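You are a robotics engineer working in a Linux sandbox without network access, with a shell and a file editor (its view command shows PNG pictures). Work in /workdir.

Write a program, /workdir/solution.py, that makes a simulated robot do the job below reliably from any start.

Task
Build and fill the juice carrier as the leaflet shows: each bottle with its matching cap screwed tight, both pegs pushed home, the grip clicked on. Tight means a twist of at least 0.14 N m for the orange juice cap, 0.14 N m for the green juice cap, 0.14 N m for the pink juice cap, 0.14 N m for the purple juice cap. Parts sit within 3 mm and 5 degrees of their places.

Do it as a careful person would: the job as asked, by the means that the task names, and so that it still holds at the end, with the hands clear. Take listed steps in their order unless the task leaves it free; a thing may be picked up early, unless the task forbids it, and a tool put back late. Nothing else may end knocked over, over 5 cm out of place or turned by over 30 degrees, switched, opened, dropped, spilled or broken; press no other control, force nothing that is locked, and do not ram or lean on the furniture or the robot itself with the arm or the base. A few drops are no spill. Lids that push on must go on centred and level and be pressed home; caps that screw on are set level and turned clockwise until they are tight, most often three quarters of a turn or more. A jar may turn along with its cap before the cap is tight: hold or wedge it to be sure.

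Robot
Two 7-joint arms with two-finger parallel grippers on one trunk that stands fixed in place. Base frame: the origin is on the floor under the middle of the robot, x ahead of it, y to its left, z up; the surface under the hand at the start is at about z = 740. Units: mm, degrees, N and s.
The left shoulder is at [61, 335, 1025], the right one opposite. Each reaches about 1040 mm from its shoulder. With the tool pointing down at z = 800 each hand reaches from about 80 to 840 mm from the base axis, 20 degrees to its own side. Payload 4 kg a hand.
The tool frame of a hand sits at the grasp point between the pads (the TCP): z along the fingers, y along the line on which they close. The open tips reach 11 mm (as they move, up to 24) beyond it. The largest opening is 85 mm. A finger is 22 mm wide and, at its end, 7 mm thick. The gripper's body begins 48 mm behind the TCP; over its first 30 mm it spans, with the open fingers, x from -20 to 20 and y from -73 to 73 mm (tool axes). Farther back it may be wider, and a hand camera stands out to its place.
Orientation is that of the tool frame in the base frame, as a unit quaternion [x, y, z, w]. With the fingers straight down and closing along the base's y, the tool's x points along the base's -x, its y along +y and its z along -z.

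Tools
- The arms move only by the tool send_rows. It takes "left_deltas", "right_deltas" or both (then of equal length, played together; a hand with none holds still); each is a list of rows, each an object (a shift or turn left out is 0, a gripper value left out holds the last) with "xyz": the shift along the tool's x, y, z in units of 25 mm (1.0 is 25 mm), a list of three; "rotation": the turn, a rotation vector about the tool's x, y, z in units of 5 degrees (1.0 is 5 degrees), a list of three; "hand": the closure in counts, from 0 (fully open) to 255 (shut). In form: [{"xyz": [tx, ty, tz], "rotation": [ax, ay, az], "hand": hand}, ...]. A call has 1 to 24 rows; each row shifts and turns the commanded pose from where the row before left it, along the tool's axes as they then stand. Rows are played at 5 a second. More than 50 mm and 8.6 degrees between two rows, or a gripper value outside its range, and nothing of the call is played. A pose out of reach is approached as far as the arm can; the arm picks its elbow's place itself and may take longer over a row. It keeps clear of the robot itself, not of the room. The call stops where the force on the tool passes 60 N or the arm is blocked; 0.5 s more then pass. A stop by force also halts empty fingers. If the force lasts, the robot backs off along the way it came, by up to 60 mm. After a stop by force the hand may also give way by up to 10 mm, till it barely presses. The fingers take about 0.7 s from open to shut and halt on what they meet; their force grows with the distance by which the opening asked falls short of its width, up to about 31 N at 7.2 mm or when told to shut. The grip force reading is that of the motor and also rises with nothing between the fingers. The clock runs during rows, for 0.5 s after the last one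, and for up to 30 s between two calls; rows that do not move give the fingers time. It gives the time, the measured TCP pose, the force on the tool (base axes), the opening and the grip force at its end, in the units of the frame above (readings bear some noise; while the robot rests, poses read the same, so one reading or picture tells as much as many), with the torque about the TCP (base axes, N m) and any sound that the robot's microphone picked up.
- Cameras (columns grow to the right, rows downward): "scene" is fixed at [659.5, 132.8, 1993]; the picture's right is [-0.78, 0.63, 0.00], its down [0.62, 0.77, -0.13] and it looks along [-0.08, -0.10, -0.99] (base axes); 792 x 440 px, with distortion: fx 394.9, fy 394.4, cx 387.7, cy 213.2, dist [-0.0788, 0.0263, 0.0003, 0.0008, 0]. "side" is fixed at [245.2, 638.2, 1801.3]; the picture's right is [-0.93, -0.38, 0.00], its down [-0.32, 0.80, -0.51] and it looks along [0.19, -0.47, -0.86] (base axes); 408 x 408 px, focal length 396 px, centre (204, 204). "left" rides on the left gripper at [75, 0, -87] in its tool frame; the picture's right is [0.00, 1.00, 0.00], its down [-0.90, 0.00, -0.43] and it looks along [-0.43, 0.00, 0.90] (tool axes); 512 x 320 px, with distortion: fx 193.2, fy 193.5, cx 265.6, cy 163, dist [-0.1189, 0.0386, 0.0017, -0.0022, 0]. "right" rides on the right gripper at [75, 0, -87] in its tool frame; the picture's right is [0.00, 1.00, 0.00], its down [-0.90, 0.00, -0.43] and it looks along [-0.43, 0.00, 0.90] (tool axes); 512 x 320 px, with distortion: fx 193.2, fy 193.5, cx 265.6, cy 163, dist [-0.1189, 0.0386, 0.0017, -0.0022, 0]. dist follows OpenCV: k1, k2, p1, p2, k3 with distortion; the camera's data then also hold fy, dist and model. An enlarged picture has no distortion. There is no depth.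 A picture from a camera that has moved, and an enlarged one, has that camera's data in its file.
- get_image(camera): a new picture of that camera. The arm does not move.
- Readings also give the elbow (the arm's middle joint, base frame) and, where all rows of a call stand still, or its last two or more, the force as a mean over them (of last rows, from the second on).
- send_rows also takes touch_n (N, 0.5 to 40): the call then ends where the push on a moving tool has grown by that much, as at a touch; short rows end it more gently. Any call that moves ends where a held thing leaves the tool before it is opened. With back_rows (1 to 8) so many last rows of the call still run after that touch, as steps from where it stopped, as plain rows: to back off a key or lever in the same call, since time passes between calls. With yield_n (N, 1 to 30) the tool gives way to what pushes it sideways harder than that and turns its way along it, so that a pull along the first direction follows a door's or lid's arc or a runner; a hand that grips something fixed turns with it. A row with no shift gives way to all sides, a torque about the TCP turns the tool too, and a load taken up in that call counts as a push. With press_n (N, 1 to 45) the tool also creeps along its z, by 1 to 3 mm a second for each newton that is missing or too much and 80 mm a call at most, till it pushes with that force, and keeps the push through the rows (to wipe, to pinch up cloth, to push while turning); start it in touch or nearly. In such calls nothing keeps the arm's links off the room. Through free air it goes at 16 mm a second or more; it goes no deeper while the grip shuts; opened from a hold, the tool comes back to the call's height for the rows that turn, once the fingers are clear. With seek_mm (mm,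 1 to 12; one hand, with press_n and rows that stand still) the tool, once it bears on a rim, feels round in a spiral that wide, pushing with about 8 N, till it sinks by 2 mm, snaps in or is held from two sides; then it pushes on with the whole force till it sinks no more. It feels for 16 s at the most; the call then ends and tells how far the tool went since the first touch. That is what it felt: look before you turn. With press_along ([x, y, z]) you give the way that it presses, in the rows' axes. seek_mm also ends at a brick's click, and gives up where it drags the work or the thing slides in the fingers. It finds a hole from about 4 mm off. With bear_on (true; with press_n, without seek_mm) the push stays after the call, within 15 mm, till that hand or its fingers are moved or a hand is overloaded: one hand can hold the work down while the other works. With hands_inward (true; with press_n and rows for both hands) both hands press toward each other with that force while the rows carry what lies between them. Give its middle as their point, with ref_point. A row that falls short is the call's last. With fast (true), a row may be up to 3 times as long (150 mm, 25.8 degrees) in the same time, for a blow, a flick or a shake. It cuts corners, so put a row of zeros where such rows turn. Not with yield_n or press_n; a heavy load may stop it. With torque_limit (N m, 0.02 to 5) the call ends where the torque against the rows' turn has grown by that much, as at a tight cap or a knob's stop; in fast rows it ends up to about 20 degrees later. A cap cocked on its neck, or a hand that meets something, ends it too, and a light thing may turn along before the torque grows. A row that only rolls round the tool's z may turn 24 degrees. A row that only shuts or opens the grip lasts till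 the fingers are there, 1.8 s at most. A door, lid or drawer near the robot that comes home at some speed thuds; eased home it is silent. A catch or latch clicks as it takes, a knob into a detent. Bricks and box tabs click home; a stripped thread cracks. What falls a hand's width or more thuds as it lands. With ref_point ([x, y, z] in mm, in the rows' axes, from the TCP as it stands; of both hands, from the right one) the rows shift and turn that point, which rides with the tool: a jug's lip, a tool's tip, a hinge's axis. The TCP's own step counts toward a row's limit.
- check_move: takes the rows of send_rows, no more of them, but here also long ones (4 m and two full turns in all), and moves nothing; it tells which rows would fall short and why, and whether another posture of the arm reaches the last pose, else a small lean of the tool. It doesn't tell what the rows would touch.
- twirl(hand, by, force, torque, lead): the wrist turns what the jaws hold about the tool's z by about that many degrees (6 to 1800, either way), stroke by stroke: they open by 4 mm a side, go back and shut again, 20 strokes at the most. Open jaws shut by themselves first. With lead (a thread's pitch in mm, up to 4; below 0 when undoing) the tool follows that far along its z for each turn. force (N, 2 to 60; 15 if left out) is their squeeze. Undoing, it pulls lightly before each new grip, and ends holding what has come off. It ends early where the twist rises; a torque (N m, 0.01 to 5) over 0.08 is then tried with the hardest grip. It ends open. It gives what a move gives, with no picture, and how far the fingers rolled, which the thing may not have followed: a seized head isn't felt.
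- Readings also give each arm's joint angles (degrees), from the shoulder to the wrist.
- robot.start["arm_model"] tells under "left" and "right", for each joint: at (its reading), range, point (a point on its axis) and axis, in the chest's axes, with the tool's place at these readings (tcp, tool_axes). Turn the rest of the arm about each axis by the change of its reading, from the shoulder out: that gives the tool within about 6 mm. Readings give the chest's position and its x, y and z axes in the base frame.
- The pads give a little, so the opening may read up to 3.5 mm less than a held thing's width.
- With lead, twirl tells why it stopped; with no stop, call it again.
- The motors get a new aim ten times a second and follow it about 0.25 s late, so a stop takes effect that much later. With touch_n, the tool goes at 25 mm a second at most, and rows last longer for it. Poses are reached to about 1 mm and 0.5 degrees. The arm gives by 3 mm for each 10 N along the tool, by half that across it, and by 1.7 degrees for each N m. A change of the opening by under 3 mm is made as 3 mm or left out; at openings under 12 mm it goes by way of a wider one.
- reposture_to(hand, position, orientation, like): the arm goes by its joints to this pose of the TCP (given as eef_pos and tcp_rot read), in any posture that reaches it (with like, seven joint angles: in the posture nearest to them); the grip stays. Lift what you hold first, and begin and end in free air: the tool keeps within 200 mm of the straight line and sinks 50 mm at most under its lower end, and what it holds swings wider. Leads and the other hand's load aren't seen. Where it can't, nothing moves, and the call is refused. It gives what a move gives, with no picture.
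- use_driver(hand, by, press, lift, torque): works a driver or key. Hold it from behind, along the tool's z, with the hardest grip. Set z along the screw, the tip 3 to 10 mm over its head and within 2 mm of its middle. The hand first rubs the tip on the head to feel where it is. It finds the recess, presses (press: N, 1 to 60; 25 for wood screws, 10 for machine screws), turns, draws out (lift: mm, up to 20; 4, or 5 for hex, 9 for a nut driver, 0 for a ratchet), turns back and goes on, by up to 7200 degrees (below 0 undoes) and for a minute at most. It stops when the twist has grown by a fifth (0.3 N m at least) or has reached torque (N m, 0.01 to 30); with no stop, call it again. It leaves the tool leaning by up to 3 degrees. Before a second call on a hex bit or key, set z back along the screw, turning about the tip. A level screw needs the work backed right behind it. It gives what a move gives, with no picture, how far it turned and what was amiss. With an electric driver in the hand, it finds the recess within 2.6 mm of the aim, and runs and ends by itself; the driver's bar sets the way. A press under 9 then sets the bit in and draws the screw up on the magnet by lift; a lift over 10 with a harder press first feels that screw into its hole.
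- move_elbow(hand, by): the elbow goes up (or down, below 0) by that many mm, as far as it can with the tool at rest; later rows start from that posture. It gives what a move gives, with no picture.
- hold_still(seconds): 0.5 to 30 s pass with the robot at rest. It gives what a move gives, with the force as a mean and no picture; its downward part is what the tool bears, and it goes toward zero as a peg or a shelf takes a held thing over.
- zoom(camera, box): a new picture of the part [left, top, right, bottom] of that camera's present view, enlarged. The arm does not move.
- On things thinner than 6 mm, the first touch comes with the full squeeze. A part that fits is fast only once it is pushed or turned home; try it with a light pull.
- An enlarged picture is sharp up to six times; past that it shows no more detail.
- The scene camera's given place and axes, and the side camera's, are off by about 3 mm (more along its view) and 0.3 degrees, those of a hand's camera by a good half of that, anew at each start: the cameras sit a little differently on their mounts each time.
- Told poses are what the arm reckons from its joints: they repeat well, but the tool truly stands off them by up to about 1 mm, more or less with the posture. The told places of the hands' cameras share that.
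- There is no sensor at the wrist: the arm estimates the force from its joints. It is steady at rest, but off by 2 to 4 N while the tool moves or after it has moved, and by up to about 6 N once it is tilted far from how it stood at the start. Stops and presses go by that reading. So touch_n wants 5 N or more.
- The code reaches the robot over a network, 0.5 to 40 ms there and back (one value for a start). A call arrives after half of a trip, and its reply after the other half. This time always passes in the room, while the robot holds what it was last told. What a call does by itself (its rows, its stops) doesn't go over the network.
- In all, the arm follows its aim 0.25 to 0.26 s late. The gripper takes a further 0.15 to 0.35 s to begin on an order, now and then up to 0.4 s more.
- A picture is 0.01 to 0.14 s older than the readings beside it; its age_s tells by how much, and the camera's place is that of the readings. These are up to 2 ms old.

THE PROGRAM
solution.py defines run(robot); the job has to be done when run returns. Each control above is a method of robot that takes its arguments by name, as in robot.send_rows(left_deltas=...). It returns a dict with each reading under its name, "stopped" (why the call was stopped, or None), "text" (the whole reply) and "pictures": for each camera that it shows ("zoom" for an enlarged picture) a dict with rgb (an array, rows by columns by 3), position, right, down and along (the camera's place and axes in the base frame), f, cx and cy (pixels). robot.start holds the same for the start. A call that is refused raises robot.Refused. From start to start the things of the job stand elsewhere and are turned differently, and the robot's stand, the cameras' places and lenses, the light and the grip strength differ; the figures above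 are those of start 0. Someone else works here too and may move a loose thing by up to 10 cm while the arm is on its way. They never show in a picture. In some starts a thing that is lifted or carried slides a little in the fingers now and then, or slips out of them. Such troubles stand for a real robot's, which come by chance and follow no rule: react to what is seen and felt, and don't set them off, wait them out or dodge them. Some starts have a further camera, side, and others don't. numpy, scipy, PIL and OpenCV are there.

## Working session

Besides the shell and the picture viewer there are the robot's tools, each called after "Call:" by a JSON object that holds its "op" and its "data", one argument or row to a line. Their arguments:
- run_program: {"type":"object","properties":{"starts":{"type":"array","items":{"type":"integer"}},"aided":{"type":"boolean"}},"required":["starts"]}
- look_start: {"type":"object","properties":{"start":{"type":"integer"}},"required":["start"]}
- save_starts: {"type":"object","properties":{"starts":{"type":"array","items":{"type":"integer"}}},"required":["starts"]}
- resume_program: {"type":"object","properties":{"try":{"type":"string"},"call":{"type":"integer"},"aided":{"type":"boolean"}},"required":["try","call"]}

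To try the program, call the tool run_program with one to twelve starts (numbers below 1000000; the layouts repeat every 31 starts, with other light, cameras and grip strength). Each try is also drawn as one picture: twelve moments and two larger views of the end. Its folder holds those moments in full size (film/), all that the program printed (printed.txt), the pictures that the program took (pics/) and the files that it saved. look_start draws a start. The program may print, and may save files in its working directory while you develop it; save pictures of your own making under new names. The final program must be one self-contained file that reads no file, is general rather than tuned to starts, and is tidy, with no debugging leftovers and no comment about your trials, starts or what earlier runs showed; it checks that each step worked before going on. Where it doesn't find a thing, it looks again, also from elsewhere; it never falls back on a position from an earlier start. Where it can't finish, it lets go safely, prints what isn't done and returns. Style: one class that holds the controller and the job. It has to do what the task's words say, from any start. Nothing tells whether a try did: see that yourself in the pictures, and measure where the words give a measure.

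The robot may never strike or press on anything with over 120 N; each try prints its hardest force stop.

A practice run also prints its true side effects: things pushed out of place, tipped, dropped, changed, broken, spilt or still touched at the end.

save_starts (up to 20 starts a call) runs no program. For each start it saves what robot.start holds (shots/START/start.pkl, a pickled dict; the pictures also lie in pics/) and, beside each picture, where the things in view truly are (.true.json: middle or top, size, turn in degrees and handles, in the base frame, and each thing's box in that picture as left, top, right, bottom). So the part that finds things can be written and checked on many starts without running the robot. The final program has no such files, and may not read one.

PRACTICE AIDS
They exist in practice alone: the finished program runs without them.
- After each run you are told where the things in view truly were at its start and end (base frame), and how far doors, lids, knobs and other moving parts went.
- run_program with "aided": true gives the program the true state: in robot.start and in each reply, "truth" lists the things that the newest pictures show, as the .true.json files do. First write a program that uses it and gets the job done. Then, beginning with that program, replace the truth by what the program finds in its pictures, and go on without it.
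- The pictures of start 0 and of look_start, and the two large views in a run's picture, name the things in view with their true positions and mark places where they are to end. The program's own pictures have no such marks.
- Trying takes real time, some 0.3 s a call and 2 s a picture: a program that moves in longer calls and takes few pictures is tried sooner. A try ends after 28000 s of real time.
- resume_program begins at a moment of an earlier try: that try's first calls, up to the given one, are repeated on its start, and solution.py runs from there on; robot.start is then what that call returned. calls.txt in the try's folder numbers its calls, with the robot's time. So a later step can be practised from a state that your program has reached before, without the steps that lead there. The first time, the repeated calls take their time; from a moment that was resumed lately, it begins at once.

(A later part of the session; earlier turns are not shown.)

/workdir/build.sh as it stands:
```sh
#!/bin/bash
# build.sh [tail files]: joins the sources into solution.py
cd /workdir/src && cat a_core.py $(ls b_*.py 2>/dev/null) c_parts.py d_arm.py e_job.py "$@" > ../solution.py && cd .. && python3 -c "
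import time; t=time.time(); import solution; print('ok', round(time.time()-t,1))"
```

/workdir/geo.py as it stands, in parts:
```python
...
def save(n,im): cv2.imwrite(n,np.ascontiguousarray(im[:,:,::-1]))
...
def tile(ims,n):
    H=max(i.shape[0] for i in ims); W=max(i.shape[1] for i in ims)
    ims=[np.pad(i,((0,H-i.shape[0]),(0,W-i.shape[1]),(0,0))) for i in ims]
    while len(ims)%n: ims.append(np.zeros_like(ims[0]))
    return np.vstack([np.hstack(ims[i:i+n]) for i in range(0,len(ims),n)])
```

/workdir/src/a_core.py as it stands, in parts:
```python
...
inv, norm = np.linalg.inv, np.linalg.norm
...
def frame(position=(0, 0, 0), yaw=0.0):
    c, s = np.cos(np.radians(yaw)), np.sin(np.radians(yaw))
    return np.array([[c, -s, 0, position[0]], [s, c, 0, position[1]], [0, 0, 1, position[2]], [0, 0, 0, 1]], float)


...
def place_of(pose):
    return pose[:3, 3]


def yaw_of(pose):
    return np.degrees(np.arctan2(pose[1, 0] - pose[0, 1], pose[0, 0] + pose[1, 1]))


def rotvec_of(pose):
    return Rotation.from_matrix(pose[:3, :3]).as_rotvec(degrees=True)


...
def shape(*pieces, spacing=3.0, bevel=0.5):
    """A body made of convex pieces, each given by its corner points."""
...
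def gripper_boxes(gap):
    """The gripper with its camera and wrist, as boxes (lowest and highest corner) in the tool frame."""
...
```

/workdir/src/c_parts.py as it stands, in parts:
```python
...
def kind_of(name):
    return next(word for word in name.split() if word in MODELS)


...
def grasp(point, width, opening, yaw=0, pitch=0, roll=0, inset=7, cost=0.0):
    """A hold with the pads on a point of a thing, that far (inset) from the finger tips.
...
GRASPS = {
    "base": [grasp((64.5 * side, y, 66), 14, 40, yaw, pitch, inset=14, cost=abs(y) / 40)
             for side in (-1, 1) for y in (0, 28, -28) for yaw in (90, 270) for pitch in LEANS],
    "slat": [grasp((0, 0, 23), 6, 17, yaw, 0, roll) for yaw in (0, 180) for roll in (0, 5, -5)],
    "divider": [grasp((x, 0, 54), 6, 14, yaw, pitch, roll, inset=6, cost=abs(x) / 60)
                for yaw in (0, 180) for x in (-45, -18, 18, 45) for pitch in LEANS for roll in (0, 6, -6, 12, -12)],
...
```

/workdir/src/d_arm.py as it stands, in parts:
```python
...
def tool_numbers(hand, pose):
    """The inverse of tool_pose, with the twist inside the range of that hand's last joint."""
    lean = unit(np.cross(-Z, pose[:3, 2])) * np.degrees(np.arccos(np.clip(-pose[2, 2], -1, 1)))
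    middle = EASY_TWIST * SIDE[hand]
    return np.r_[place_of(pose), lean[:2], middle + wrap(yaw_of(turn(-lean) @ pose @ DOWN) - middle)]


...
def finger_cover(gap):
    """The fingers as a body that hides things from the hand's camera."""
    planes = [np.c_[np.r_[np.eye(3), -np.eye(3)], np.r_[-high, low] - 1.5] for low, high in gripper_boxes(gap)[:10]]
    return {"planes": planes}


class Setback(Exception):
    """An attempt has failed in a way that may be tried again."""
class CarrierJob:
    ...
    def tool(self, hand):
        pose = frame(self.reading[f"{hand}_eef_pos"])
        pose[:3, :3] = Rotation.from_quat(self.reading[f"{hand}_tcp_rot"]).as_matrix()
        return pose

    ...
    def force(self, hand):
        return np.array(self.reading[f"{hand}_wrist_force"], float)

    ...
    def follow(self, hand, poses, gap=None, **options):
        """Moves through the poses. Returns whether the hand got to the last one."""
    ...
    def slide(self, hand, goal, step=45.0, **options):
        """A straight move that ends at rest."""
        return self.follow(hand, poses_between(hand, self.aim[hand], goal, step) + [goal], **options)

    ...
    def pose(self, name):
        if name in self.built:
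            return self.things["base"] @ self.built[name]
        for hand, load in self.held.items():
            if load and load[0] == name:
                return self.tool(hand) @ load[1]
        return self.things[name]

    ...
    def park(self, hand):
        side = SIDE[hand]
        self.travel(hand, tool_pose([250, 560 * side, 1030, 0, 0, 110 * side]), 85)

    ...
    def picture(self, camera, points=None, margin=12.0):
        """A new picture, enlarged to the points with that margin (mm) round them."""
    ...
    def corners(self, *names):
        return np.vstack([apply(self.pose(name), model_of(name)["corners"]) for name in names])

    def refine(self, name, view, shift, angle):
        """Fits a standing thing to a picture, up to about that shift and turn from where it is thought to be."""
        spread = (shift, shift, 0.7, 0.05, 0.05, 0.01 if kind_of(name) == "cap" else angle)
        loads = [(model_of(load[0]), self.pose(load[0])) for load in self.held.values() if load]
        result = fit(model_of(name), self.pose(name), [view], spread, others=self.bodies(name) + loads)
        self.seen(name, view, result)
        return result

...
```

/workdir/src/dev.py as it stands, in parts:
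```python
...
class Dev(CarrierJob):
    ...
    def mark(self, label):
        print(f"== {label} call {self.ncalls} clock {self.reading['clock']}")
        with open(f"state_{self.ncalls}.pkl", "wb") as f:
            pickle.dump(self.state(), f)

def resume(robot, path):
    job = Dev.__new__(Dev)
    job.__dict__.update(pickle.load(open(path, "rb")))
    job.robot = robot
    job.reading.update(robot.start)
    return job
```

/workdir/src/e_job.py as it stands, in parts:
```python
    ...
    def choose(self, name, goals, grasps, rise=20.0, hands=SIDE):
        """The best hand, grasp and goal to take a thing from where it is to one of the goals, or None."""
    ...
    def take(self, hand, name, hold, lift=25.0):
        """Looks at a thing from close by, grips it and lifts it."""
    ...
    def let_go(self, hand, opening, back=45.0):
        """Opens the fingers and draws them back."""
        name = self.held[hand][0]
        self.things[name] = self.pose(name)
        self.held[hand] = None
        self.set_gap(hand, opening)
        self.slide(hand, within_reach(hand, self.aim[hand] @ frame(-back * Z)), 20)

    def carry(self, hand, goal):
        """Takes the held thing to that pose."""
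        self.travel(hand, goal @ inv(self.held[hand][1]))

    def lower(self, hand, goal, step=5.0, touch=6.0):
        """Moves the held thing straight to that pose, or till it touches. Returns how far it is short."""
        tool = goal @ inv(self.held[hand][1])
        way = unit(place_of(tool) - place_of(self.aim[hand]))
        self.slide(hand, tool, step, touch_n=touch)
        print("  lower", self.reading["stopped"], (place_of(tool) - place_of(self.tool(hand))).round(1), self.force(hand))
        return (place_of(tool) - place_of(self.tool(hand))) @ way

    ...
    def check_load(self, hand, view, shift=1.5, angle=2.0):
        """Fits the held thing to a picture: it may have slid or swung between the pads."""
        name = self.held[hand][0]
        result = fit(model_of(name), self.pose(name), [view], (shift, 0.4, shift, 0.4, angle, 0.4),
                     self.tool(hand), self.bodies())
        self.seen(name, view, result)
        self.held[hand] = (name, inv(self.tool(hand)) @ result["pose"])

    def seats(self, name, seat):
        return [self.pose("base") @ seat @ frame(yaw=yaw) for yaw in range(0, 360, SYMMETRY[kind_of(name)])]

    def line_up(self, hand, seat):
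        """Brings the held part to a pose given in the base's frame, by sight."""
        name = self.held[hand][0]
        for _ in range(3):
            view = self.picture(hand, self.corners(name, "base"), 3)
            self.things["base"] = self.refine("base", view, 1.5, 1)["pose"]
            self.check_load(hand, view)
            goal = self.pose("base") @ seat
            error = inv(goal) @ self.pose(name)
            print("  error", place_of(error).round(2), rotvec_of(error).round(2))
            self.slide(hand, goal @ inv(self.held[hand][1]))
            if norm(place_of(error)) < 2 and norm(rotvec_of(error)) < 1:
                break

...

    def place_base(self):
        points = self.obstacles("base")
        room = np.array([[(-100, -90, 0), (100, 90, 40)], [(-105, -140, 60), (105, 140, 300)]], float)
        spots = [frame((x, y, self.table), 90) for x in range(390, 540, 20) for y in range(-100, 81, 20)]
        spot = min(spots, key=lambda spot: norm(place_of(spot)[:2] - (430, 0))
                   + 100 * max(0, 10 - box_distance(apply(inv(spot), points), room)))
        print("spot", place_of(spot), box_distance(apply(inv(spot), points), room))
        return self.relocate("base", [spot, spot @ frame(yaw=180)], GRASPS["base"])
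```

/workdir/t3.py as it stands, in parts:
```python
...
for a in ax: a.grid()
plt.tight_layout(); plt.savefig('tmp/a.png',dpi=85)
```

Call:
{"op": "run_program", "data": {
  "starts": [0],
  "aided": true
}}

```text
start 0: the program crashed; ended at 84 s after 44 calls; force stops 0; side effects: none; picture: runs/011_start0/film.png
truly, at the start (base frame, mm): carrier base middle [422.0, -170.0, 779.0], turned -35.0 degrees; plain slat middle [633.0, 298.0, 767.0], turned -101.0 degrees; green slat middle [598.0, 304.0, 767.0], turned -101.0 degrees; plain slat middle [702.0, 284.0, 767.0], turned -101.0 degrees; green slat middle [667.0, 291.0, 767.0], turned -101.0 degrees; cross divider middle [736.0, 278.0, 782.0], turned -101.0 degrees; handle board middle [775.0, 270.0, 844.0], turned -101.0 degrees; locking peg middle [556.0, 567.0, 748.0], turned 132.0 degrees; locking peg middle [511.0, 270.0, 748.0], turned -5.0 degrees; mango juice bottle middle [533.0, 94.0, 799.0], turned -21.0 degrees; lime juice bottle middle [693.0, 60.0, 799.0], turned -17.0 degrees; guava juice bottle middle [769.0, -467.0, 799.0], turned 80.0 degrees; grape juice bottle middle [690.0, -120.0, 799.0], turned 160.0 degrees; orange juice cap middle [571.0, -277.0, 747.0], turned -49.0 degrees; green juice cap middle [694.0, -192.0, 747.0], turned 100.0 degrees; pink juice cap middle [697.0, -333.0, 747.0], turned 83.0 degrees
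truly, at the end (base frame, mm): carrier base middle [434.0, -60.0, 779.0], turned 90.0 degrees; plain slat middle [372.0, -51.0, 799.0], turned -90.0 degrees; green slat middle [598.0, 304.0, 767.0], turned -101.0 degrees; plain slat middle [701.0, 284.0, 767.0], turned -101.0 degrees; green slat middle [667.0, 291.0, 767.0], turned -101.0 degrees; cross divider middle [736.0, 278.0, 782.0], turned -101.0 degrees; handle board middle [775.0, 270.0, 844.0], turned -101.0 degrees; locking peg middle [556.0, 567.0, 748.0], turned 132.0 degrees; locking peg middle [511.0, 270.0, 748.0], turned -5.0 degrees; mango juice bottle middle [533.0, 94.0, 799.0], turned -21.0 degrees; lime juice bottle middle [693.0, 60.0, 799.0], turned -17.0 degrees; guava juice bottle middle [769.0, -467.0, 799.0], turned 80.0 degrees; grape juice bottle middle [690.0, -120.0, 799.0], turned 160.0 degrees; orange juice cap middle [571.0, -277.0, 747.0], turned -49.0 degrees; green juice cap middle [694.0, -192.0, 747.0], turned 100.0 degrees; pink juice cap middle [697.0, -333.0, 747.0], turned 83.0 degrees
6 -0.7  -3.83  0.49  0.05] 0.15
  f008 base: sup 0.88/719 at [436.4 -59.  739.4] yaw 90.0 d [ 1.4 -2.5 -1.1] [-0.   0.  -0.2]
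  f009 base: sup 0.90/718 at [436.5 -58.9 739. ] yaw 90.0 d [ 1.5 -2.6 -1.5] [-0.1 -0.  -0.2]
  f010 base: sup 0.92/690 at [431.3 -58.  739.4] yaw 89.9 d [ 2.5  2.6 -1.1] [ 0.   0.  -0.3]
  f011 base: sup 0.95/690 at [431.2 -57.9 739. ] yaw 89.9 d [ 2.5  2.6 -1.5] [ 0.   0.  -0.3]
  f012 base: sup 0.94/716 at [431.8 -63.1 739.6] yaw 89.9 d [-2.6  2.1 -0.9] [-0.   0.  -0.2]
  f013 base: sup 0.97/714 at [431.8 -63.3 739.2] yaw 89.9 d [-2.8  2.2 -1.3] [-0.   0.1 -0.2]
calibrated left [ 2.21  0.45 -1.49  0.    0.27 -0.03 -0.18  0.21 -0.44 -0.2 ] 0.135
== calibrated call 28 clock 60.1
  f014 plain slat 1: sup 0.98/132 at [633.3 297.5 752.1] yaw -101.1 d [0.4 0.5 0.1] [-0.  -0.  -0.1]
gripped plain slat 1 6.1 [-2.7  0.4  0.9] [-0.6  0.4  0.2]
lifted plain slat 1 6.1 [-0.7 -0.6 -1.6]
  f015 base: sup 0.93/585 at [433.4 -60.5 740. ] yaw 90.0 d [ 0.1  0.3 -0. ] [-0.   0.   0.1]
  f016 plain slat 1: sup 0.76/58 at [372.  -60.3 831.9] yaw -90.0 d [-0.  -0.1 -0.1] [-0.   0.1 -0.2]
  error [-0.25  0.89  9.89] [-0.35 -0.04 -0.03]
  f017 base: sup 0.95/573 at [433.5 -60.7 739.6] yaw 90.0 d [-0.2 -0.1 -0.4] [-0.  0. -0.]
  f018 plain slat 1: sup 0.60/58 at [371.7 -61.5 821.8] yaw -90.0 d [ 1.6 -0.1 -0.1] [-0.  -0.9 -0. ]
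  error [0.73 0.42 0.24] [-0.37 -0.97 -0.04]
  f019 base: sup 0.96/573 at [433.4 -60.5 739.6] yaw 90.0 d [ 0.2  0.1 -0. ] [-0.  0. -0.]
  f020 plain slat 1: sup 0.72/58 at [372.4 -61.3 821.6] yaw -90.0 d [ 0.7 -0.  -0.1] [-0.  -0.2 -0. ]
  error [0.79 1.27 0.08] [ 0.27 -0.05 -0.04]
  lower stopped in row 5 (left hand): the force on the tool changed by as much as was asked; the commanded pose now lies on the row's line, as far along as the tool got [ -0.3   0.  -60.7] [-0.5 -1.1  0.9]
== plain slat 1 call 44 clock 84.3
Traceback (most recent call last):
  File "solution.py", line 842, in run
    j.insert_board(name, frame((0, y, z)), 78 - z)
    ~~~~~~~~~~~~~~^^^^^^^^^^^^^^^^^^^^^^^^^^^^^^^^
  File "solution.py", line 745, in insert_board
    hand, hold, goal = self.choose(name, self.seats(name, seat), GRASPS[kind_of(name)], mouth + 8, ["left"])
    ^^^^^^^^^^^^^^^^
TypeError: cannot unpack non-iterable NoneType object
```

```bash
cd /workdir && head -22 runs/011_start0/printed.txt; cat > sheet.py <<'EOF'
import sys,glob,cv2,numpy as np,geo
d=sys.argv[1]; ims=[]
for k in sys.argv[2:]:
    f=glob.glob(f'{d}/f{int(k):03d}_*.jpg')[0]; im=cv2.imread(f)[:,:,::-1]
    im=cv2.resize(im,(768,int(768*im.shape[0]/im.shape[1])),interpolation=cv2.INTER_AREA).copy(); cv2.putText(im,f.split('/')[-1],(5,20),0,0.6,(255,0,255),2); ims.append(im)
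geo.save('tmp/a.png',geo.tile(ims,2))
EOF
python3 sheet.py runs/011_start0 14 16 19 20
```

```text
== survey call 4 clock 7.3
spot [430. -60. 740.] 20.993948499890195
  f001 base: sup 0.93/681 at [ 424.  -168.4  738.6] yaw -35.4 d [ 0.7  2.5 -1.4] [ 0.   0.  -0.4]
gripped base 14.1 [-1.2 -0.6  1.5] [ 0.  -0.2 -0.9]
lifted base 14.1 [-0.6 -0.1 -3.9]
  lower None [-0.2  0.2 -1. ] [-0.2  0.  -0.8]
== base call 14 clock 27.3
  f002 base: sup 0.86/695 at [433.8 -63.  741.6] yaw 90.2 d [-3.3 -3.7  1.6] [-0.   0.   0.1]
  f003 base: sup 0.90/694 at [433.6 -62.7 742.7] yaw 90.1 d [-3.  -3.5  2.7] [-0.   0.1 -0. ]
  f004 base: sup 0.84/716 at [431.6 -60.1 741.5] yaw 90.0 d [-0.4 -1.5  1.5] [-0.   0.  -0.1]
  f005 base: sup 0.85/716 at [431.8 -60.  742.5] yaw 90.0 d [-0.3 -1.7  2.5] [-0.   0.1 -0.1]
  f006 base: sup 0.83/703 at [434.6 -58.2 741.2] yaw 90.1 d [ 1.5 -4.6  1.2] [ 0. -0. -0.]
  f007 base: sup 0.88/703 at [435.  -58.3 742.5] yaw 90.2 d [ 1.5 -4.9  2.5] [-0.1 -0.1  0. ]
calibrated right [ 1.01  1.82  2.11  0.01  0.06 -0.06 -0.7  -3.83  0.49  0.05] 0.15
  f008 base: sup 0.88/719 at [436.4 -59.  739.4] yaw 90.0 d [ 1.4 -2.5 -1.1] [-0.   0.  -0.2]
  f009 base: sup 0.90/718 at [436.5 -58.9 739. ] yaw 90.0 d [ 1.5 -2.6 -1.5] [-0.1 -0.  -0.2]
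  f010 base: sup 0.92/690 at [431.3 -58.  739.4] yaw 89.9 d [ 2.5  2.6 -1.1] [ 0.   0.  -0.3]
  f011 base: sup 0.95/690 at [431.2 -57.9 739. ] yaw 89.9 d [ 2.5  2.6 -1.5] [ 0.   0.  -0.3]
  f012 base: sup 0.94/716 at [431.8 -63.1 739.6] yaw 89.9 d [-2.6  2.1 -0.9] [-0.   0.  -0.2]
  f013 base: sup 0.97/714 at [431.8 -63.3 739.2] yaw 89.9 d [-2.8  2.2 -1.3] [-0.   0.1 -0.2]
calibrated left [ 2.21  0.45 -1.49  0.    0.27 -0.03 -0.18  0.21 -0.44 -0.2 ] 0.135
== calibrated call 28 clock 60.1
```

View /workdir/tmp/a.png

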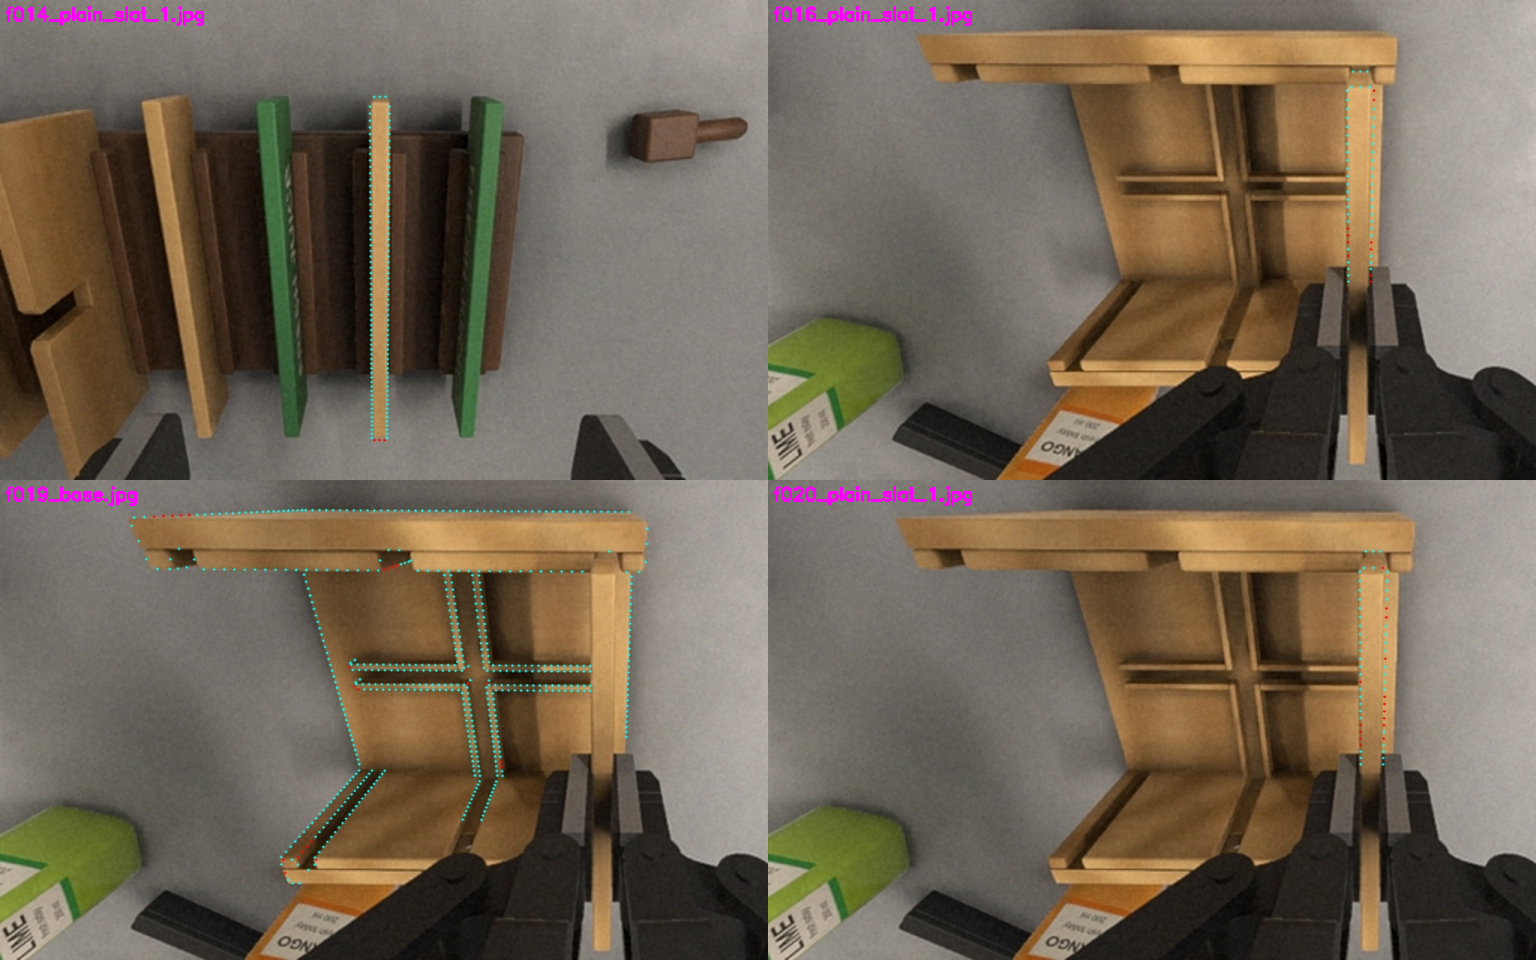

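```bash
cd /workdir/src && python3 - <<'EOF'
s=open('d_arm.py').read()
s=s.replace("np.r_[-high, low] - 1.5] for low, high in gripper_boxes(gap)[:10]]","np.r_[-high, low] - (1.5, 0, 1.5, 1.5, 0, 1.5)]\n              for low, high in gripper_boxes(gap)[:8]]")
open('d_arm.py','w').write(s)
s=open('c_parts.py').read()
s=s.replace('''"slat": [grasp((0, 0, 23), 6, 17, yaw, 0, roll) for yaw in (0, 180) for roll in (0, 5, -5)],''','''"slat": [grasp((0, 0, 30 - depth / 2), 6, 16, yaw, 0, roll, depth / 2, (16 - depth) / 8)
             for yaw in (0, 180) for roll in (0, 5, -5) for depth in (16, 10)],''')
open('c_parts.py','w').write(s)
EOF
cat > x.py <<'EOF'
def run(robot):
    j = resume(robot, "/workdir/runs/011_start0/state_28.pkl")
    name, seat = "plain slat 1", frame((0, 62.25, 12))
    hand, hold, goal = j.choose(name, j.seats(name, seat), GRASPS["slat"], 74, ["left"])
    seat = inv(j.pose("base")) @ goal
    j.take(hand, name, hold)
    j.carry(hand, j.pose("base") @ frame((0, 25, 76)) @ seat)
    j.mark("held")
    load = j.held[hand]
    def look():
        j.slide(hand, j.pose("base") @ frame((0, 25, 72)) @ seat @ inv(load[1]))
        view = j.picture(hand, j.corners(name, "base"), 3)
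        j.things["base"] = j.refine("base", view, 1.5, 1)["pose"]
        j.check_load(hand, view)
        j.held[hand] = load
    look()
    for dx, dy in ((0,0),(0,0.7),(0,-0.7),(0,1.4),(0,-1.4),(0.7,0),(-0.7,0),(0,2.1),(0,-2.1),(1.4,0),(-1.4,0)):
        print("TRY", dx, dy)
        at = lambda z: j.pose("base") @ frame((dx, dy, z)) @ seat @ inv(load[1])
        j.slide(hand, at(69))
        for z in (67, 65.5, 64, 62.5, 61):
            j.slide(hand, at(z), 1)
            e = inv(j.pose("base") @ frame((0, 0, 66))) @ j.pose(name) @ inv(seat @ frame(-12 * Z)) 
            e = inv(j.pose("base") @ frame((0, 62.25, 78))) @ j.pose(name) @ frame(yaw=yaw_of(seat))
            print("   ", z, place_of(e).round(1), rotvec_of(e).round(1), j.force(hand), j.reading["left_moment"])
            if j.force(hand)[2] > 8: break
        j.slide(hand, at(72), 3)
        look()
EOF
../build.sh dev.py x.py
```

```text
ok 0.9
```

Call:
{"op": "resume_program", "data": {
  "try": "011_start0",
  "call": 28,
  "aided": true
}}

```text
start 0: the program ran to its end; ended at 178 s after 108 calls; force stops 0; side effects: cr low0 is still touched; picture: runs/012_start0/film.png
truly, at the start (base frame, mm): carrier base middle [422.0, -170.0, 779.0], turned -35.0 degrees; plain slat middle [633.0, 298.0, 767.0], turned -101.0 degrees; green slat middle [598.0, 304.0, 767.0], turned -101.0 degrees; plain slat middle [702.0, 284.0, 767.0], turned -101.0 degrees; green slat middle [667.0, 291.0, 767.0], turned -101.0 degrees; cross divider middle [736.0, 278.0, 782.0], turned -101.0 degrees; handle board middle [775.0, 270.0, 844.0], turned -101.0 degrees; locking peg middle [556.0, 567.0, 748.0], turned 132.0 degrees; locking peg middle [511.0, 270.0, 748.0], turned -5.0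 degrees; mango juice bottle middle [533.0, 94.0, 799.0], turned -21.0 degrees; lime juice bottle middle [693.0, 60.0, 799.0], turned -17.0 degrees; guava juice bottle middle [769.0, -467.0, 799.0], turned 80.0 degrees; grape juice bottle middle [690.0, -120.0, 799.0], turned 160.0 degrees; orange juice cap middle [571.0, -277.0, 747.0], turned -49.0 degrees; green juice cap middle [694.0, -192.0, 747.0], turned 100.0 degrees; pink juice cap middle [697.0, -333.0, 747.0], turned 83.0 degrees
truly, at the end (base frame, mm): carrier base middle [431.0, -62.0, 779.0], turned 91.0 degrees; plain slat middle [343.0, -64.0, 839.0], turned -89.0 degrees; green slat middle [598.0, 304.0, 767.0], turned -101.0 degrees; plain slat middle [702.0, 284.0, 767.0], turned -101.0 degrees; green slat middle [667.0, 291.0, 767.0], turned -101.0 degrees; cross divider middle [736.0, 278.0, 782.0], turned -101.0 degrees; handle board middle [775.0, 270.0, 844.0], turned -101.0 degrees; locking peg middle [556.0, 567.0, 748.0], turned 132.0 degrees; locking peg middle [511.0, 270.0, 748.0], turned -5.0 degrees; mango juice bottle middle [533.0, 94.0, 799.0], turned -21.0 degrees; lime juice bottle middle [693.0, 60.0, 799.0], turned -17.0 degrees; guava juice bottle middle [769.0, -467.0, 799.0], turned 80.0 degrees; grape juice bottle middle [690.0, -120.0, 799.0], turned 160.0 degrees; orange juice cap middle [571.0, -277.0, 747.0], turned -49.0 degrees; green juice cap middle [694.0, -192.0, 747.0], turned 100.0 degrees; pink juice cap middle [697.0, -333.0, 747.0], turned 83.0 degrees
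]
  f030 plain slat 1: sup 0.85/110 at [345.5 -64.1 823.7] yaw -89.6 d [0.3 0.4 0.1] [ 0.1 -0.3 -0.1]
TRY 0 2.1
    67 [0.1 1.4 0.7] [-0.1 -0.2 -0.2] [-0.7 -0.2  2.5] [0.08, -0.18, -0.1]
    65.5 [0.2 1.3 0.5] [-0.1 -0.4 -0.2] [-0.6 -0.7  3.6] [0.16, -0.16, -0.09]
    64 [ 0.5  2.1 -2.7] [-0.1 -0.1  0.3] [-1.1 -0.3  0.7] [0.02, -0.06, -0.12]
    62.5 [ 0.4  2.1 -3.6] [-0.1 -0.1  0.3] [-0.9 -0.2  1.1] [-0.03, -0.04, -0.1]
    61 [ 0.2  1.6 -4.2] [-0.1  0.1  0.4] [-0.7  0.2  2.9] [-0.13, -0.07, -0.07]
  f031 base: sup 0.93/621 at [431.3 -63.3 739.5] yaw 91.1 d [-0.2  1.6  0.1] [-0.   0.   0.5]
  f032 plain slat 1: sup 0.89/100 at [345.4 -64.5 822.8] yaw -89.1 d [0.6 0.3 0.1] [ 0.1 -0.6 -0. ]
TRY 0 -2.1
    67 [ 0.2 -2.1  1.3] [ 0.  -0.3 -0.2] [-1.3 -1.1  2.9] [0.28, -0.02, 0.0]
    65.5 [ 0.3 -1.8  0.8] [ 0.  -0.5 -0.2] [-1.5 -1.2  4.3] [0.38, 0.0, 0.01]
    64 [ 0.3 -1.2 -0. ] [ 0.  -0.6 -0.2] [-1.5 -1.1  5.1] [0.44, 0.09, 0.03]
    62.5 [-0.  -1.8 -0.9] [ 0.  -0.3 -0. ] [-2.3 -1.1  7.1] [0.42, 0.03, 0.06]
    61 [ 0.1 -1.7 -1. ] [ 0.  -0.3 -0. ] [-2.4  0.5  8.4] [0.21, -0.01, 0.02]
  f033 base: sup 0.92/625 at [431.3 -63.  739.4] yaw 91.1 d [ 0.3 -0.1 -0. ] [-0.  0.  0.]
  f034 plain slat 1: sup 0.93/104 at [344.1 -65.3 822.6] yaw -89.0 d [ 0.4  0.4 -0.7] [ 0.1 -0.9 -0.1]
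TRY 1.4 0
    67 [ 1.6 -0.4  0.8] [ 0.  -0.3 -0. ] [-1.9  0.6  0.3] [-0.04, -0.24, -0.03]
    65.5 [ 1.4 -0.5 -0.2] [ 0.  -0.2 -0. ] [-1.3  0.5  0.6] [-0.11, -0.17, -0.06]
    64 [ 1.3 -0.5 -1.4] [ 0.  -0.2 -0. ] [-1.2  0.5  0.4] [-0.06, -0.12, -0.05]
    62.5 [ 0.6  0.5 -3.6] [-0.   0.4 -0. ] [-0.4  1.1 -0.1] [-0.04, -0.05, -0.08]
    61 [ 0.6  0.2 -4.7] [-0.   0.4 -0. ] [-0.6  0.4 -0.6] [-0.04, -0.08, -0.08]
  f035 base: sup 0.92/618 at [430.9 -62.5 739.4] yaw 91.0 d [ 0.5  0.4 -0. ] [-0.   0.  -0.1]
  f036 plain slat 1: sup 0.87/99 at [343.8 -64.9 822.7] yaw -88.9 d [ 0.1  0.1 -0.6] [ 0.  -0.9 -0.2]
TRY -1.4 0
    67 [-1.5 -0.5  0.4] [-0.3 -0.   0.2] [-0.6  0.3  0.5] [-0.06, -0.11, 0.11]
    65.5 [-1.7 -0.1 -0.6] [-0.3 -0.   0.2] [-0.3 -0.2  0.2] [0.02, -0.08, 0.09]
    64 [-1.7  0.1 -0.9] [-0.   0.2  0.3] [ 0.3 -0.8  2.3] [-0.09, -0.12, 0.14]
    62.5 [-1.3 -0.1 -1.7] [0.1 0.2 0.2] [-0.7  0.4  5.5] [-0.13, -0.08, 0.08]
    61 [-1.8 -0.1 -2.9] [0.1 0.3 0.3] [-0.1  1.1  5.6] [-0.16, -0.06, 0.12]
  f037 base: sup 0.93/627 at [430.7 -63.1 739.5] yaw 91.2 d [-0.6  0.2  0.1] [-0.   0.   0.2]
  f038 plain slat 1: sup 0.81/101 at [343.2 -64.  823.4] yaw -88.9 d [0.6 0.1 0.1] [ 0.  -0.5 -0.1]
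```

```bash
cd /workdir && head -70 runs/012_start0/printed.txt | cut -c1-130
```

```text
  f014 plain slat 1: sup 0.98/132 at [633.1 297.6 752.1] yaw -101.1 d [0.4 0.3 0.1] [-0.  -0.  -0.1]
gripped plain slat 1 6.1 [-2.7  0.4  0.7] [-0.4  0.7 -0. ]
lifted plain slat 1 6.1 [-0.9 -1.  -1.3]
== held call 35 clock 76.4
  f015 base: sup 0.91/620 at [433.4 -60.8 739.7] yaw 90.1 d [-0.2  0.3 -0.4] [-0.   0.   0.1]
  f016 plain slat 1: sup 0.85/100 at [346.9 -61.3 823.4] yaw -90.3 d [ 0.4  0.  -0.5] [ 0.  -0.5 -0.2]
TRY 0 0
    67 [0.2 0.2 1.2] [ 0.1 -0.1  0.3] [-0.8 -0.6  0. ] [0.02, -0.05, 0.08]
    65.5 [ 0.3  0.2 -0.1] [ 0.1 -0.1  0.3] [-0.5 -0.4  0.1] [0.0, -0.03, 0.07]
    64 [-0.3 -0.5 -0.6] [0.  0.1 0.3] [-0.8  0.5  3.4] [-0.12, -0.04, 0.07]
    62.5 [ 0.2 -0.2 -4. ] [ 0.1 -0.1  0.3] [-0.8 -1.1 -0.5] [0.07, -0.1, -0.01]
    61 [-0.3 -0.2 -4.8] [ 0.1 -0.1 -0.2] [-1.  -0.9 -0.4] [0.07, -0.08, -0.02]
  f017 base: sup 0.93/630 at [433.6 -61.5 739.6] yaw 90.2 d [-0.7 -0.2 -0.1] [-0.   0.   0.1]
  f018 plain slat 1: sup 0.89/100 at [346.5 -61.3 823.2] yaw -90.1 d [ 0.7  0.3 -0.5] [ 0.1 -0.8 -0.1]
TRY 0 0.7
    67 [0.6 0.8 0.3] [-0.1  0.2 -0.3] [-1.9 -0.3 -0.2] [0.03, -0.22, -0.01]
    65.5 [ 0.2  0.8 -0.5] [-0.1  0.2  0.2] [-2.2 -0.5 -0.3] [0.09, -0.25, 0.0]
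    64 [ 0.3  0.4 -2. ] [-0.1  0.2  0.2] [-2.1 -0.1  0. ] [0.12, -0.26, -0.02]
    62.5 [ 0.   0.4 -3.4] [-0.1  0.2  0.2] [-2.2  0.  -0.4] [0.09, -0.24, 0.05]
    61 [ 0.1  0.5 -4.5] [-0.1  0.2  0.2] [-1.8 -0.1 -0.4] [0.11, -0.16, 0.07]
  f019 base: sup 0.92/625 at [433.2 -61.8 739.5] yaw 90.4 d [-0.2  0.4 -0.1] [-0.   0.   0.2]
  f020 plain slat 1: sup 0.88/100 at [346.7 -61.3 823.4] yaw -90.1 d [ 0.2  0.3 -0.1] [ 0.1 -0.1 -0.1]
TRY 0 -0.7
    67 [ 0.1 -0.8  0.9] [ 0.   0.1 -0. ] [-0.7 -0.7 -0.5] [0.07, -0.13, -0.01]
    65.5 [ 0.  -0.6 -0. ] [ 0.   0.1 -0. ] [-0.8 -0.6 -0.1] [0.06, -0.14, 0.05]
    64 [ 0.4 -0.8 -2.6] [ 0.  -0.   0.1] [-1.1  0.   0. ] [0.06, -0.19, 0.03]
    62.5 [ 0.2 -0.6 -3.6] [ 0. -0. -0.] [-1.  -0.1 -0.1] [0.07, -0.2, 0.03]
    61 [ 0.2 -0.7 -4.8] [ 0.  -0.   0.1] [-1.   0.2 -0.1] [0.04, -0.2, 0.07]
  f021 base: sup 0.94/626 at [433.4 -61.9 739.6] yaw 90.4 d [-0.1 -0.2  0.2] [-0.  0.  0.]
  f022 plain slat 1: sup 0.89/99 at [345.9 -62.2 824. ] yaw -89.6 d [ 0.1  0.3 -0.1] [ 0.1  0.  -0.1]
TRY 0 1.4
    67 [0.  1.2 0.5] [ 0.1 -0.   0.1] [-0.4  0.7  0.3] [-0.16, 0.06, -0.05]
    65.5 [-0.2  1.3 -0.4] [ 0.1 -0.   0.1] [-0.6  0.7  0.3] [-0.14, 0.03, -0.03]
    64 [-0.3  0.9 -1. ] [ 0.1  0.1 -0. ] [-0.9  1.   2.1] [-0.13, -0.03, -0.01]
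    62.5 [ 0.   1.  -2.9] [-0.   0.2  0.1] [ 0.6 -1.   2.3] [-0.06, -0.05, 0.04]
    61 [ 0.3  1.4 -5.2] [ 0.1 -0.  -0.1] [-0.3 -0.3  0.7] [0.0, -0.01, 0.04]
  f023 base: sup 0.95/620 at [432.3 -62.2 739.6] yaw 90.5 d [-0.3  1.  -0.1] [-0.   0.   0.1]
  f024 plain slat 1: sup 0.86/99 at [346.2 -62.8 823.7] yaw -89.6 d [0.  0.1 0. ] [ 0.  -0.3 -0.1]
TRY 0 -1.4
    67 [-0.1 -1.4  0.7] [ 0.1 -0.  -0. ] [-0.6 -0.4  1.2] [0.09, -0.08, 0.14]
    65.5 [-0.1 -1.5 -0.3] [ 0.1 -0.  -0. ] [-0.9 -0.6  1.9] [0.15, -0.04, 0.15]
    64 [-0.1 -1.2 -0.8] [ 0.1 -0.2 -0. ] [-1.5 -0.1  4.9] [0.14, 0.0, 0.17]
    62.5 [ 0.2 -1.1 -0.8] [ 0.1 -0.2  0.2] [-1.7  0.7  7.7] [0.2, 0.01, 0.19]
    61 [ 0.2 -1.  -0.9] [ 0.1 -0.2  0.2] [-2.2  1.1  9.4] [0.2, 0.0, 0.22]
  f025 base: sup 0.93/625 at [432.7 -62.9 739.5] yaw 90.4 d [-0.7 -0.4 -0.1] [-0.   0.  -0.1]
  f026 plain slat 1: sup 0.85/111 at [345.3 -64.1 822.8] yaw -89.8 d [ 1.   0.4 -0.8] [ 0.1 -1.  -0.1]
TRY 0.7 0
    67 [ 0.4 -0.   1. ] [-0.1  0.1 -0.1] [-1.4 -0.4 -0.2] [0.11, -0.23, -0.13]
    65.5 [ 0.3 -0.2 -0.2] [-0.1  0.1 -0.1] [-1.6 -0.7  0.1] [0.16, -0.29, -0.12]
    64 [ 0.3 -0.6 -1.4] [-0.1  0.3 -0.1] [-1.6  0.2  2.2] [0.07, -0.22, -0.08]
    62.5 [ 0.4 -0.5 -3.9] [-0.2  0.  -0.1] [-1.  -0.3  1. ] [0.07, -0.13, -0.05]
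    61 [ 0.4 -0.2 -4.7] [-0.1  0.1 -0.1] [-0.7 -0.1  0.7] [0.01, -0.09, -0.08]
  f027 base: sup 0.94/620 at [432.6 -62.9 739.5] yaw 90.5 d [-0.   0.1  0. ] [-0.   0.   0.1]
  f028 plain slat 1: sup 0.88/100 at [345.6 -63.7 823. ] yaw -89.7 d [ 0.3 -0.1 -0.5] [-0.  -0.7 -0.2]
TRY -0.7 0
    67 [-0.4 -0.2  0.7] [ 0.1  0.1 -0. ] [-0.7  0.7  0.6] [-0.18, -0.09, 0.07]
    65.5 [-0.4 -0.2 -0.3] [ 0.1  0.1 -0. ] [-0.5  0.7  0.4] [-0.17, -0.12, 0.05]
    64 [-0.8 -0.4 -0.7] [ 0.1  0.3 -0.1] [-0.8  1.3  3.1] [-0.27, -0.12, 0.05]
    62.5 [-1.  -0.5 -1.6] [ 0.   0.5 -0.1] [-0.9  2.1  5.9] [-0.38, -0.04, 0.06]
    61 [-0.9 -0.7 -2.7] [ 0.   0.3 -0. ] [-0.6  2.5  6.2] [-0.37, 0.01, 0.1]
  f029 base: sup 0.94/625 at [432.9 -63.  739.4] yaw 90.6 d [-0.1 -0.3 -0.1] [-0.   0.   0.1]
  f030 plain slat 1: sup 0.85/110 at [345.5 -64.1 823.7] yaw -89.6 d [0.3 0.4 0.1] [ 0.1 -0.3 -0.1]
TRY 0 2.1
    67 [0.1 1.4 0.7] [-0.1 -0.2 -0.2] [-0.7 -0.2  2.5] [0.08, -0.18, -0.1]
    65.5 [0.2 1.3 0.5] [-0.1 -0.4 -0.2] [-0.6 -0.7  3.6] [0.16, -0.16, -0.09]
    64 [ 0.5  2.1 -2.7] [-0.1 -0.1  0.3] [-1.1 -0.3  0.7] [0.02, -0.06, -0.12]
    62.5 [ 0.4  2.1 -3.6] [-0.1 -0.1  0.3] [-0.9 -0.2  1.1] [-0.03, -0.04, -0.1]
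    61 [ 0.2  1.6 -4.2] [-0.1  0.1  0.4] [-0.7  0.2  2.9] [-0.13, -0.07, -0.07]
  f031 base: sup 0.93/621 at [431.3 -63.3 739.5] yaw 91.1 d [-0.2  1.6  0.1] [-0.   0.   0.5]
  f032 plain slat 1: sup 0.89/100 at [345.4 -64.5 822.8] yaw -89.1 d [0.6 0.3 0.1] [ 0.1 -0.6 -0. ]
```

```bash
cd /workdir/src && python3 - <<'EOF'
s=open('e_job.py').read()
a=s.index("    def line_up(self"); b=s.index("    def place_base(self")
s=s[:a]+'''    def line_up(self, hand, place):
        """Carries the held part to a pose in the base's frame, and looks at both from there."""
        name = self.held[hand][0]
        for _ in range(3):
            self.carry(hand, self.pose("base") @ place)
            view = self.picture(hand, self.corners(name, "base"), 3)
            self.things["base"] = self.refine("base", view, 1.5, 1)["pose"]
            self.check_load(hand, view)
            error = inv(self.pose("base") @ place) @ self.pose(name)
            if norm(place_of(error)) < 4 and norm(rotvec_of(error)) < 3:
                return

    def ease_in(self, hand, start, depth, radius=1.1, touch=8.0):
        """Lowers the held part from that pose in small circles, so that it finds the edges of its opening."""
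        back = inv(self.held[hand][1])
        self.slide(hand, start @ back, 15)
        poses = []
        for k, share in enumerate(np.linspace(0, 1, 2 * int(depth) + 1)[1:]):
            swing = radius * min(1, 3 * np.sin(np.pi * share))
            poses.append(start @ frame((swing * np.cos(1.25 * k), swing * np.sin(1.25 * k), -depth * share)) @ back)
        done = self.follow(hand, poses, touch_n=touch)
        print("  ease", done, self.force(hand), place_of(inv(start) @ self.tool(hand) @ inv(back)).round(1))
        return done

    def insert(self, name, seat, mouth, aside, hands, lift=25.0):
        """Takes a part and lowers it into its seat in the base, which begins mouth mm higher."""
        hand, hold, goal = self.choose(name, self.seats(name, seat), GRASPS[kind_of(name)], mouth + 8, hands)
        print(name, hand, tool_numbers(hand, self.pose(name) @ hold["pose"]).round(), tool_numbers(hand, goal @ hold["pose"]).round(), place_of(hold["pose"]).round())
        seat = inv(self.pose("base")) @ goal
        self.take(hand, name, hold, lift)
        for _ in range(4):
            self.line_up(hand, frame(aside + (mouth + 8) * Z) @ seat)
            goal = self.pose("base") @ seat
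            if self.ease_in(hand, goal @ frame((mouth + 2) * Z), 7) and self.lower(hand, goal @ frame(-1 * Z)) < 3:
                break
            self.slide(hand, goal @ frame((mouth + 8) * Z) @ inv(self.held[hand][1]), 15)
        else:
            raise Setback(f"the {name} does not go in")
        self.let_go(hand, hold["opening"], 70)
        del self.things[name]
        self.built[name] = seat
        return hand

'''+s[b:]
open('e_job.py','w').write(s)
EOF
cat > x.py <<'EOF'
def run(robot):
    j = resume(robot, "/workdir/runs/011_start0/state_28.pkl")
    for name, y, z in (("plain slat 1", 62.25, 12), ("plain slat 2", -62.25, 12), ("green slat 1", 62.25, 42), ("green slat 2", -62.25, 42)):
        j.insert(name, frame((0, y, z)), 78 - z, 25 * np.sign(y) * Y, ["left"])
        j.mark(name)
    j.insert("divider", frame((0, 0, 12), 90), 60, 95 * X, ["left"])
    j.mark("divider")
    j.park("left")
    j.mark("parked")
EOF
../build.sh dev.py x.py
```

```text
ok 0.8
```

Call:
{"op": "resume_program", "data": {
  "try": "011_start0",
  "call": 28,
  "aided": true
}}

```text
start 0: the program crashed; ended at 168 s after 58 calls; force stops 0; side effects: none; picture: runs/013_start0/film.png
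truly, at the start (base frame, mm): carrier base middle [422.0, -170.0, 779.0], turned -35.0 degrees; plain slat middle [633.0, 298.0, 767.0], turned -101.0 degrees; green slat middle [598.0, 304.0, 767.0], turned -101.0 degrees; plain slat middle [702.0, 284.0, 767.0], turned -101.0 degrees; green slat middle [667.0, 291.0, 767.0], turned -101.0 degrees; cross divider middle [736.0, 278.0, 782.0], turned -101.0 degrees; handle board middle [775.0, 270.0, 844.0], turned -101.0 degrees; locking peg middle [556.0, 567.0, 748.0], turned 132.0 degrees; locking peg middle [511.0, 270.0, 748.0], turned -5.0 degrees; mango juice bottle middle [533.0, 94.0, 799.0], turned -21.0 degrees; lime juice bottle middle [693.0, 60.0, 799.0], turned -17.0 degrees; guava juice bottle middle [769.0, -467.0, 799.0], turned 80.0 degrees; grape juice bottle middle [690.0, -120.0, 799.0], turned 160.0 degrees; orange juice cap middle [571.0, -277.0, 747.0], turned -49.0 degrees; green juice cap middle [694.0, -192.0, 747.0], turned 100.0 degrees; pink juice cap middle [697.0, -333.0, 747.0], turned 83.0 degrees
truly, at the end (base frame, mm): carrier base middle [435.0, -61.0, 779.0], turned 90.0 degrees; plain slat middle [373.0, -61.0, 767.0], turned -90.0 degrees; green slat middle [373.0, -62.0, 797.0], turned -90.0 degrees; plain slat middle [498.0, -61.0, 767.0], turned -90.0 degrees; green slat middle [497.0, -60.0, 797.0], turned -90.0 degrees; cross divider middle [737.0, 277.0, 782.0], turned -101.0 degrees; handle board middle [776.0, 269.0, 844.0], turned -101.0 degrees; locking peg middle [556.0, 567.0, 748.0], turned 132.0 degrees; locking peg middle [511.0, 270.0, 748.0], turned -5.0 degrees; mango juice bottle middle [533.0, 94.0, 799.0], turned -21.0 degrees; lime juice bottle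 middle [693.0, 60.0, 799.0], turned -17.0 degrees; guava juice bottle middle [769.0, -467.0, 799.0], turned 80.0 degrees; grape juice bottle middle [690.0, -120.0, 799.0], turned 160.0 degrees; orange juice cap middle [571.0, -277.0, 747.0], turned -49.0 degrees; green juice cap middle [694.0, -192.0, 747.0], turned 100.0 degrees; pink juice cap middle [697.0, -333.0, 747.0], turned 83.0 degrees
sked; the commanded pose now lies on the row's line, as far along as the tool got [  0.8  -0.  -50.6] [-1.4  0.6 -0.4]
  f020 base: sup 0.94/570 at [434.6 -60.9 739.4] yaw 90.0 d [-0.4 -0.6  0. ] [-0.   0.  -0.1]
  f021 plain slat 2: sup 0.61/83 at [521.8 -60.8 824.9] yaw -90.1 d [ 0.2  0.1 -0.3] [ 0.1  0.  -0.2]
  ease True [-1.2 -1.3  1. ] [ 0.   0.4 -7.4]
  lower stopped in row 14 (left hand): the force on the tool changed by as much as was asked; the commanded pose now lies on the row's line, as far along as the tool got [ 0.1 -0.2 -0.9] [-0.9  0.1  2.5]
== plain slat 2 call 60 clock 120.7
green slat 1 left [599. 305. 790.   0.  -0.  79.] [372. -61. 820.  -0.  -0.  90.] [ 0.  0. 38.]
  f022 green slat 1: sup 0.98/132 at [600.2 304.6 752.1] yaw -101.5 d [-0.2  1.6  0.1] [-0.  -0.  -0.5]
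gripped green slat 1 6.1 [-1.2 -0.1  1.5] [-0.4  0.1  0.3]
lifted green slat 1 6.1 [-1.3  0.3 -1.6]
  f023 base: sup 0.97/551 at [434.7 -61.6 739. ] yaw 90.2 d [-0.7 -0.2 -0.5] [-0.   0.   0.2]
  f024 green slat 1: sup 0.98/98 at [347.9 -61.1 824. ] yaw -90.1 d [-0.1  0.3 -1.1] [ 0.  -0.4 -0.1]
  ease True [-0.5 -0.8  0.4] [-0.2  0.7 -6.8]
  lower None [-0.2  0.5 -0.8] [-0.5 -1.8  3.2]
== green slat 1 call 73 clock 144.1
green slat 2 left [667. 291. 790.   0.  -0.  79.] [497. -61. 819.  -0.  -0.  90.] [ 0.  0. 38.]
  f025 green slat 2: sup 0.98/132 at [668.7 291.  752.1] yaw -101.5 d [0.  1.5 0.1] [-0.  -0.  -0.5]
gripped green slat 2 6.1 [-0.5 -1.3  1.2] [ 0.1 -0.3  0.4]
lifted green slat 2 6.1 [-1.   0.  -0.6]
  f026 base: sup 0.92/534 at [434.8 -61.4 739.1] yaw 90.1 d [ 0.1 -0.1  0.2] [-0.   0.  -0.1]
  f027 green slat 2: sup 0.96/99 at [522.4 -62.  824.2] yaw -90.1 d [ 0.6  0.1 -0.3] [ 0.  -0.4 -0.1]
  ease True [-0.8  0.3  0.2] [-0.2  0.4 -7.3]
  lower None [-0.1 -0.3 -1.4] [-0.6  2.   4.3]
== green slat 2 call 86 clock 168.3
Traceback (most recent call last):
  File "solution.py", line 855, in run
    j.insert("divider", frame((0, 0, 12), 90), 60, 95 * X, ["left"])
    ~~~~~~~~^^^^^^^^^^^^^^^^^^^^^^^^^^^^^^^^^^^^^^^^^^^^^^^^^^^^^^^^
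  File "solution.py", line 758, in insert
    hand, hold, goal = self.choose(name, self.seats(name, seat), GRASPS[kind_of(name)], mouth + 8, hands)
    ^^^^^^^^^^^^^^^^
TypeError: cannot unpack non-iterable NoneType object
```

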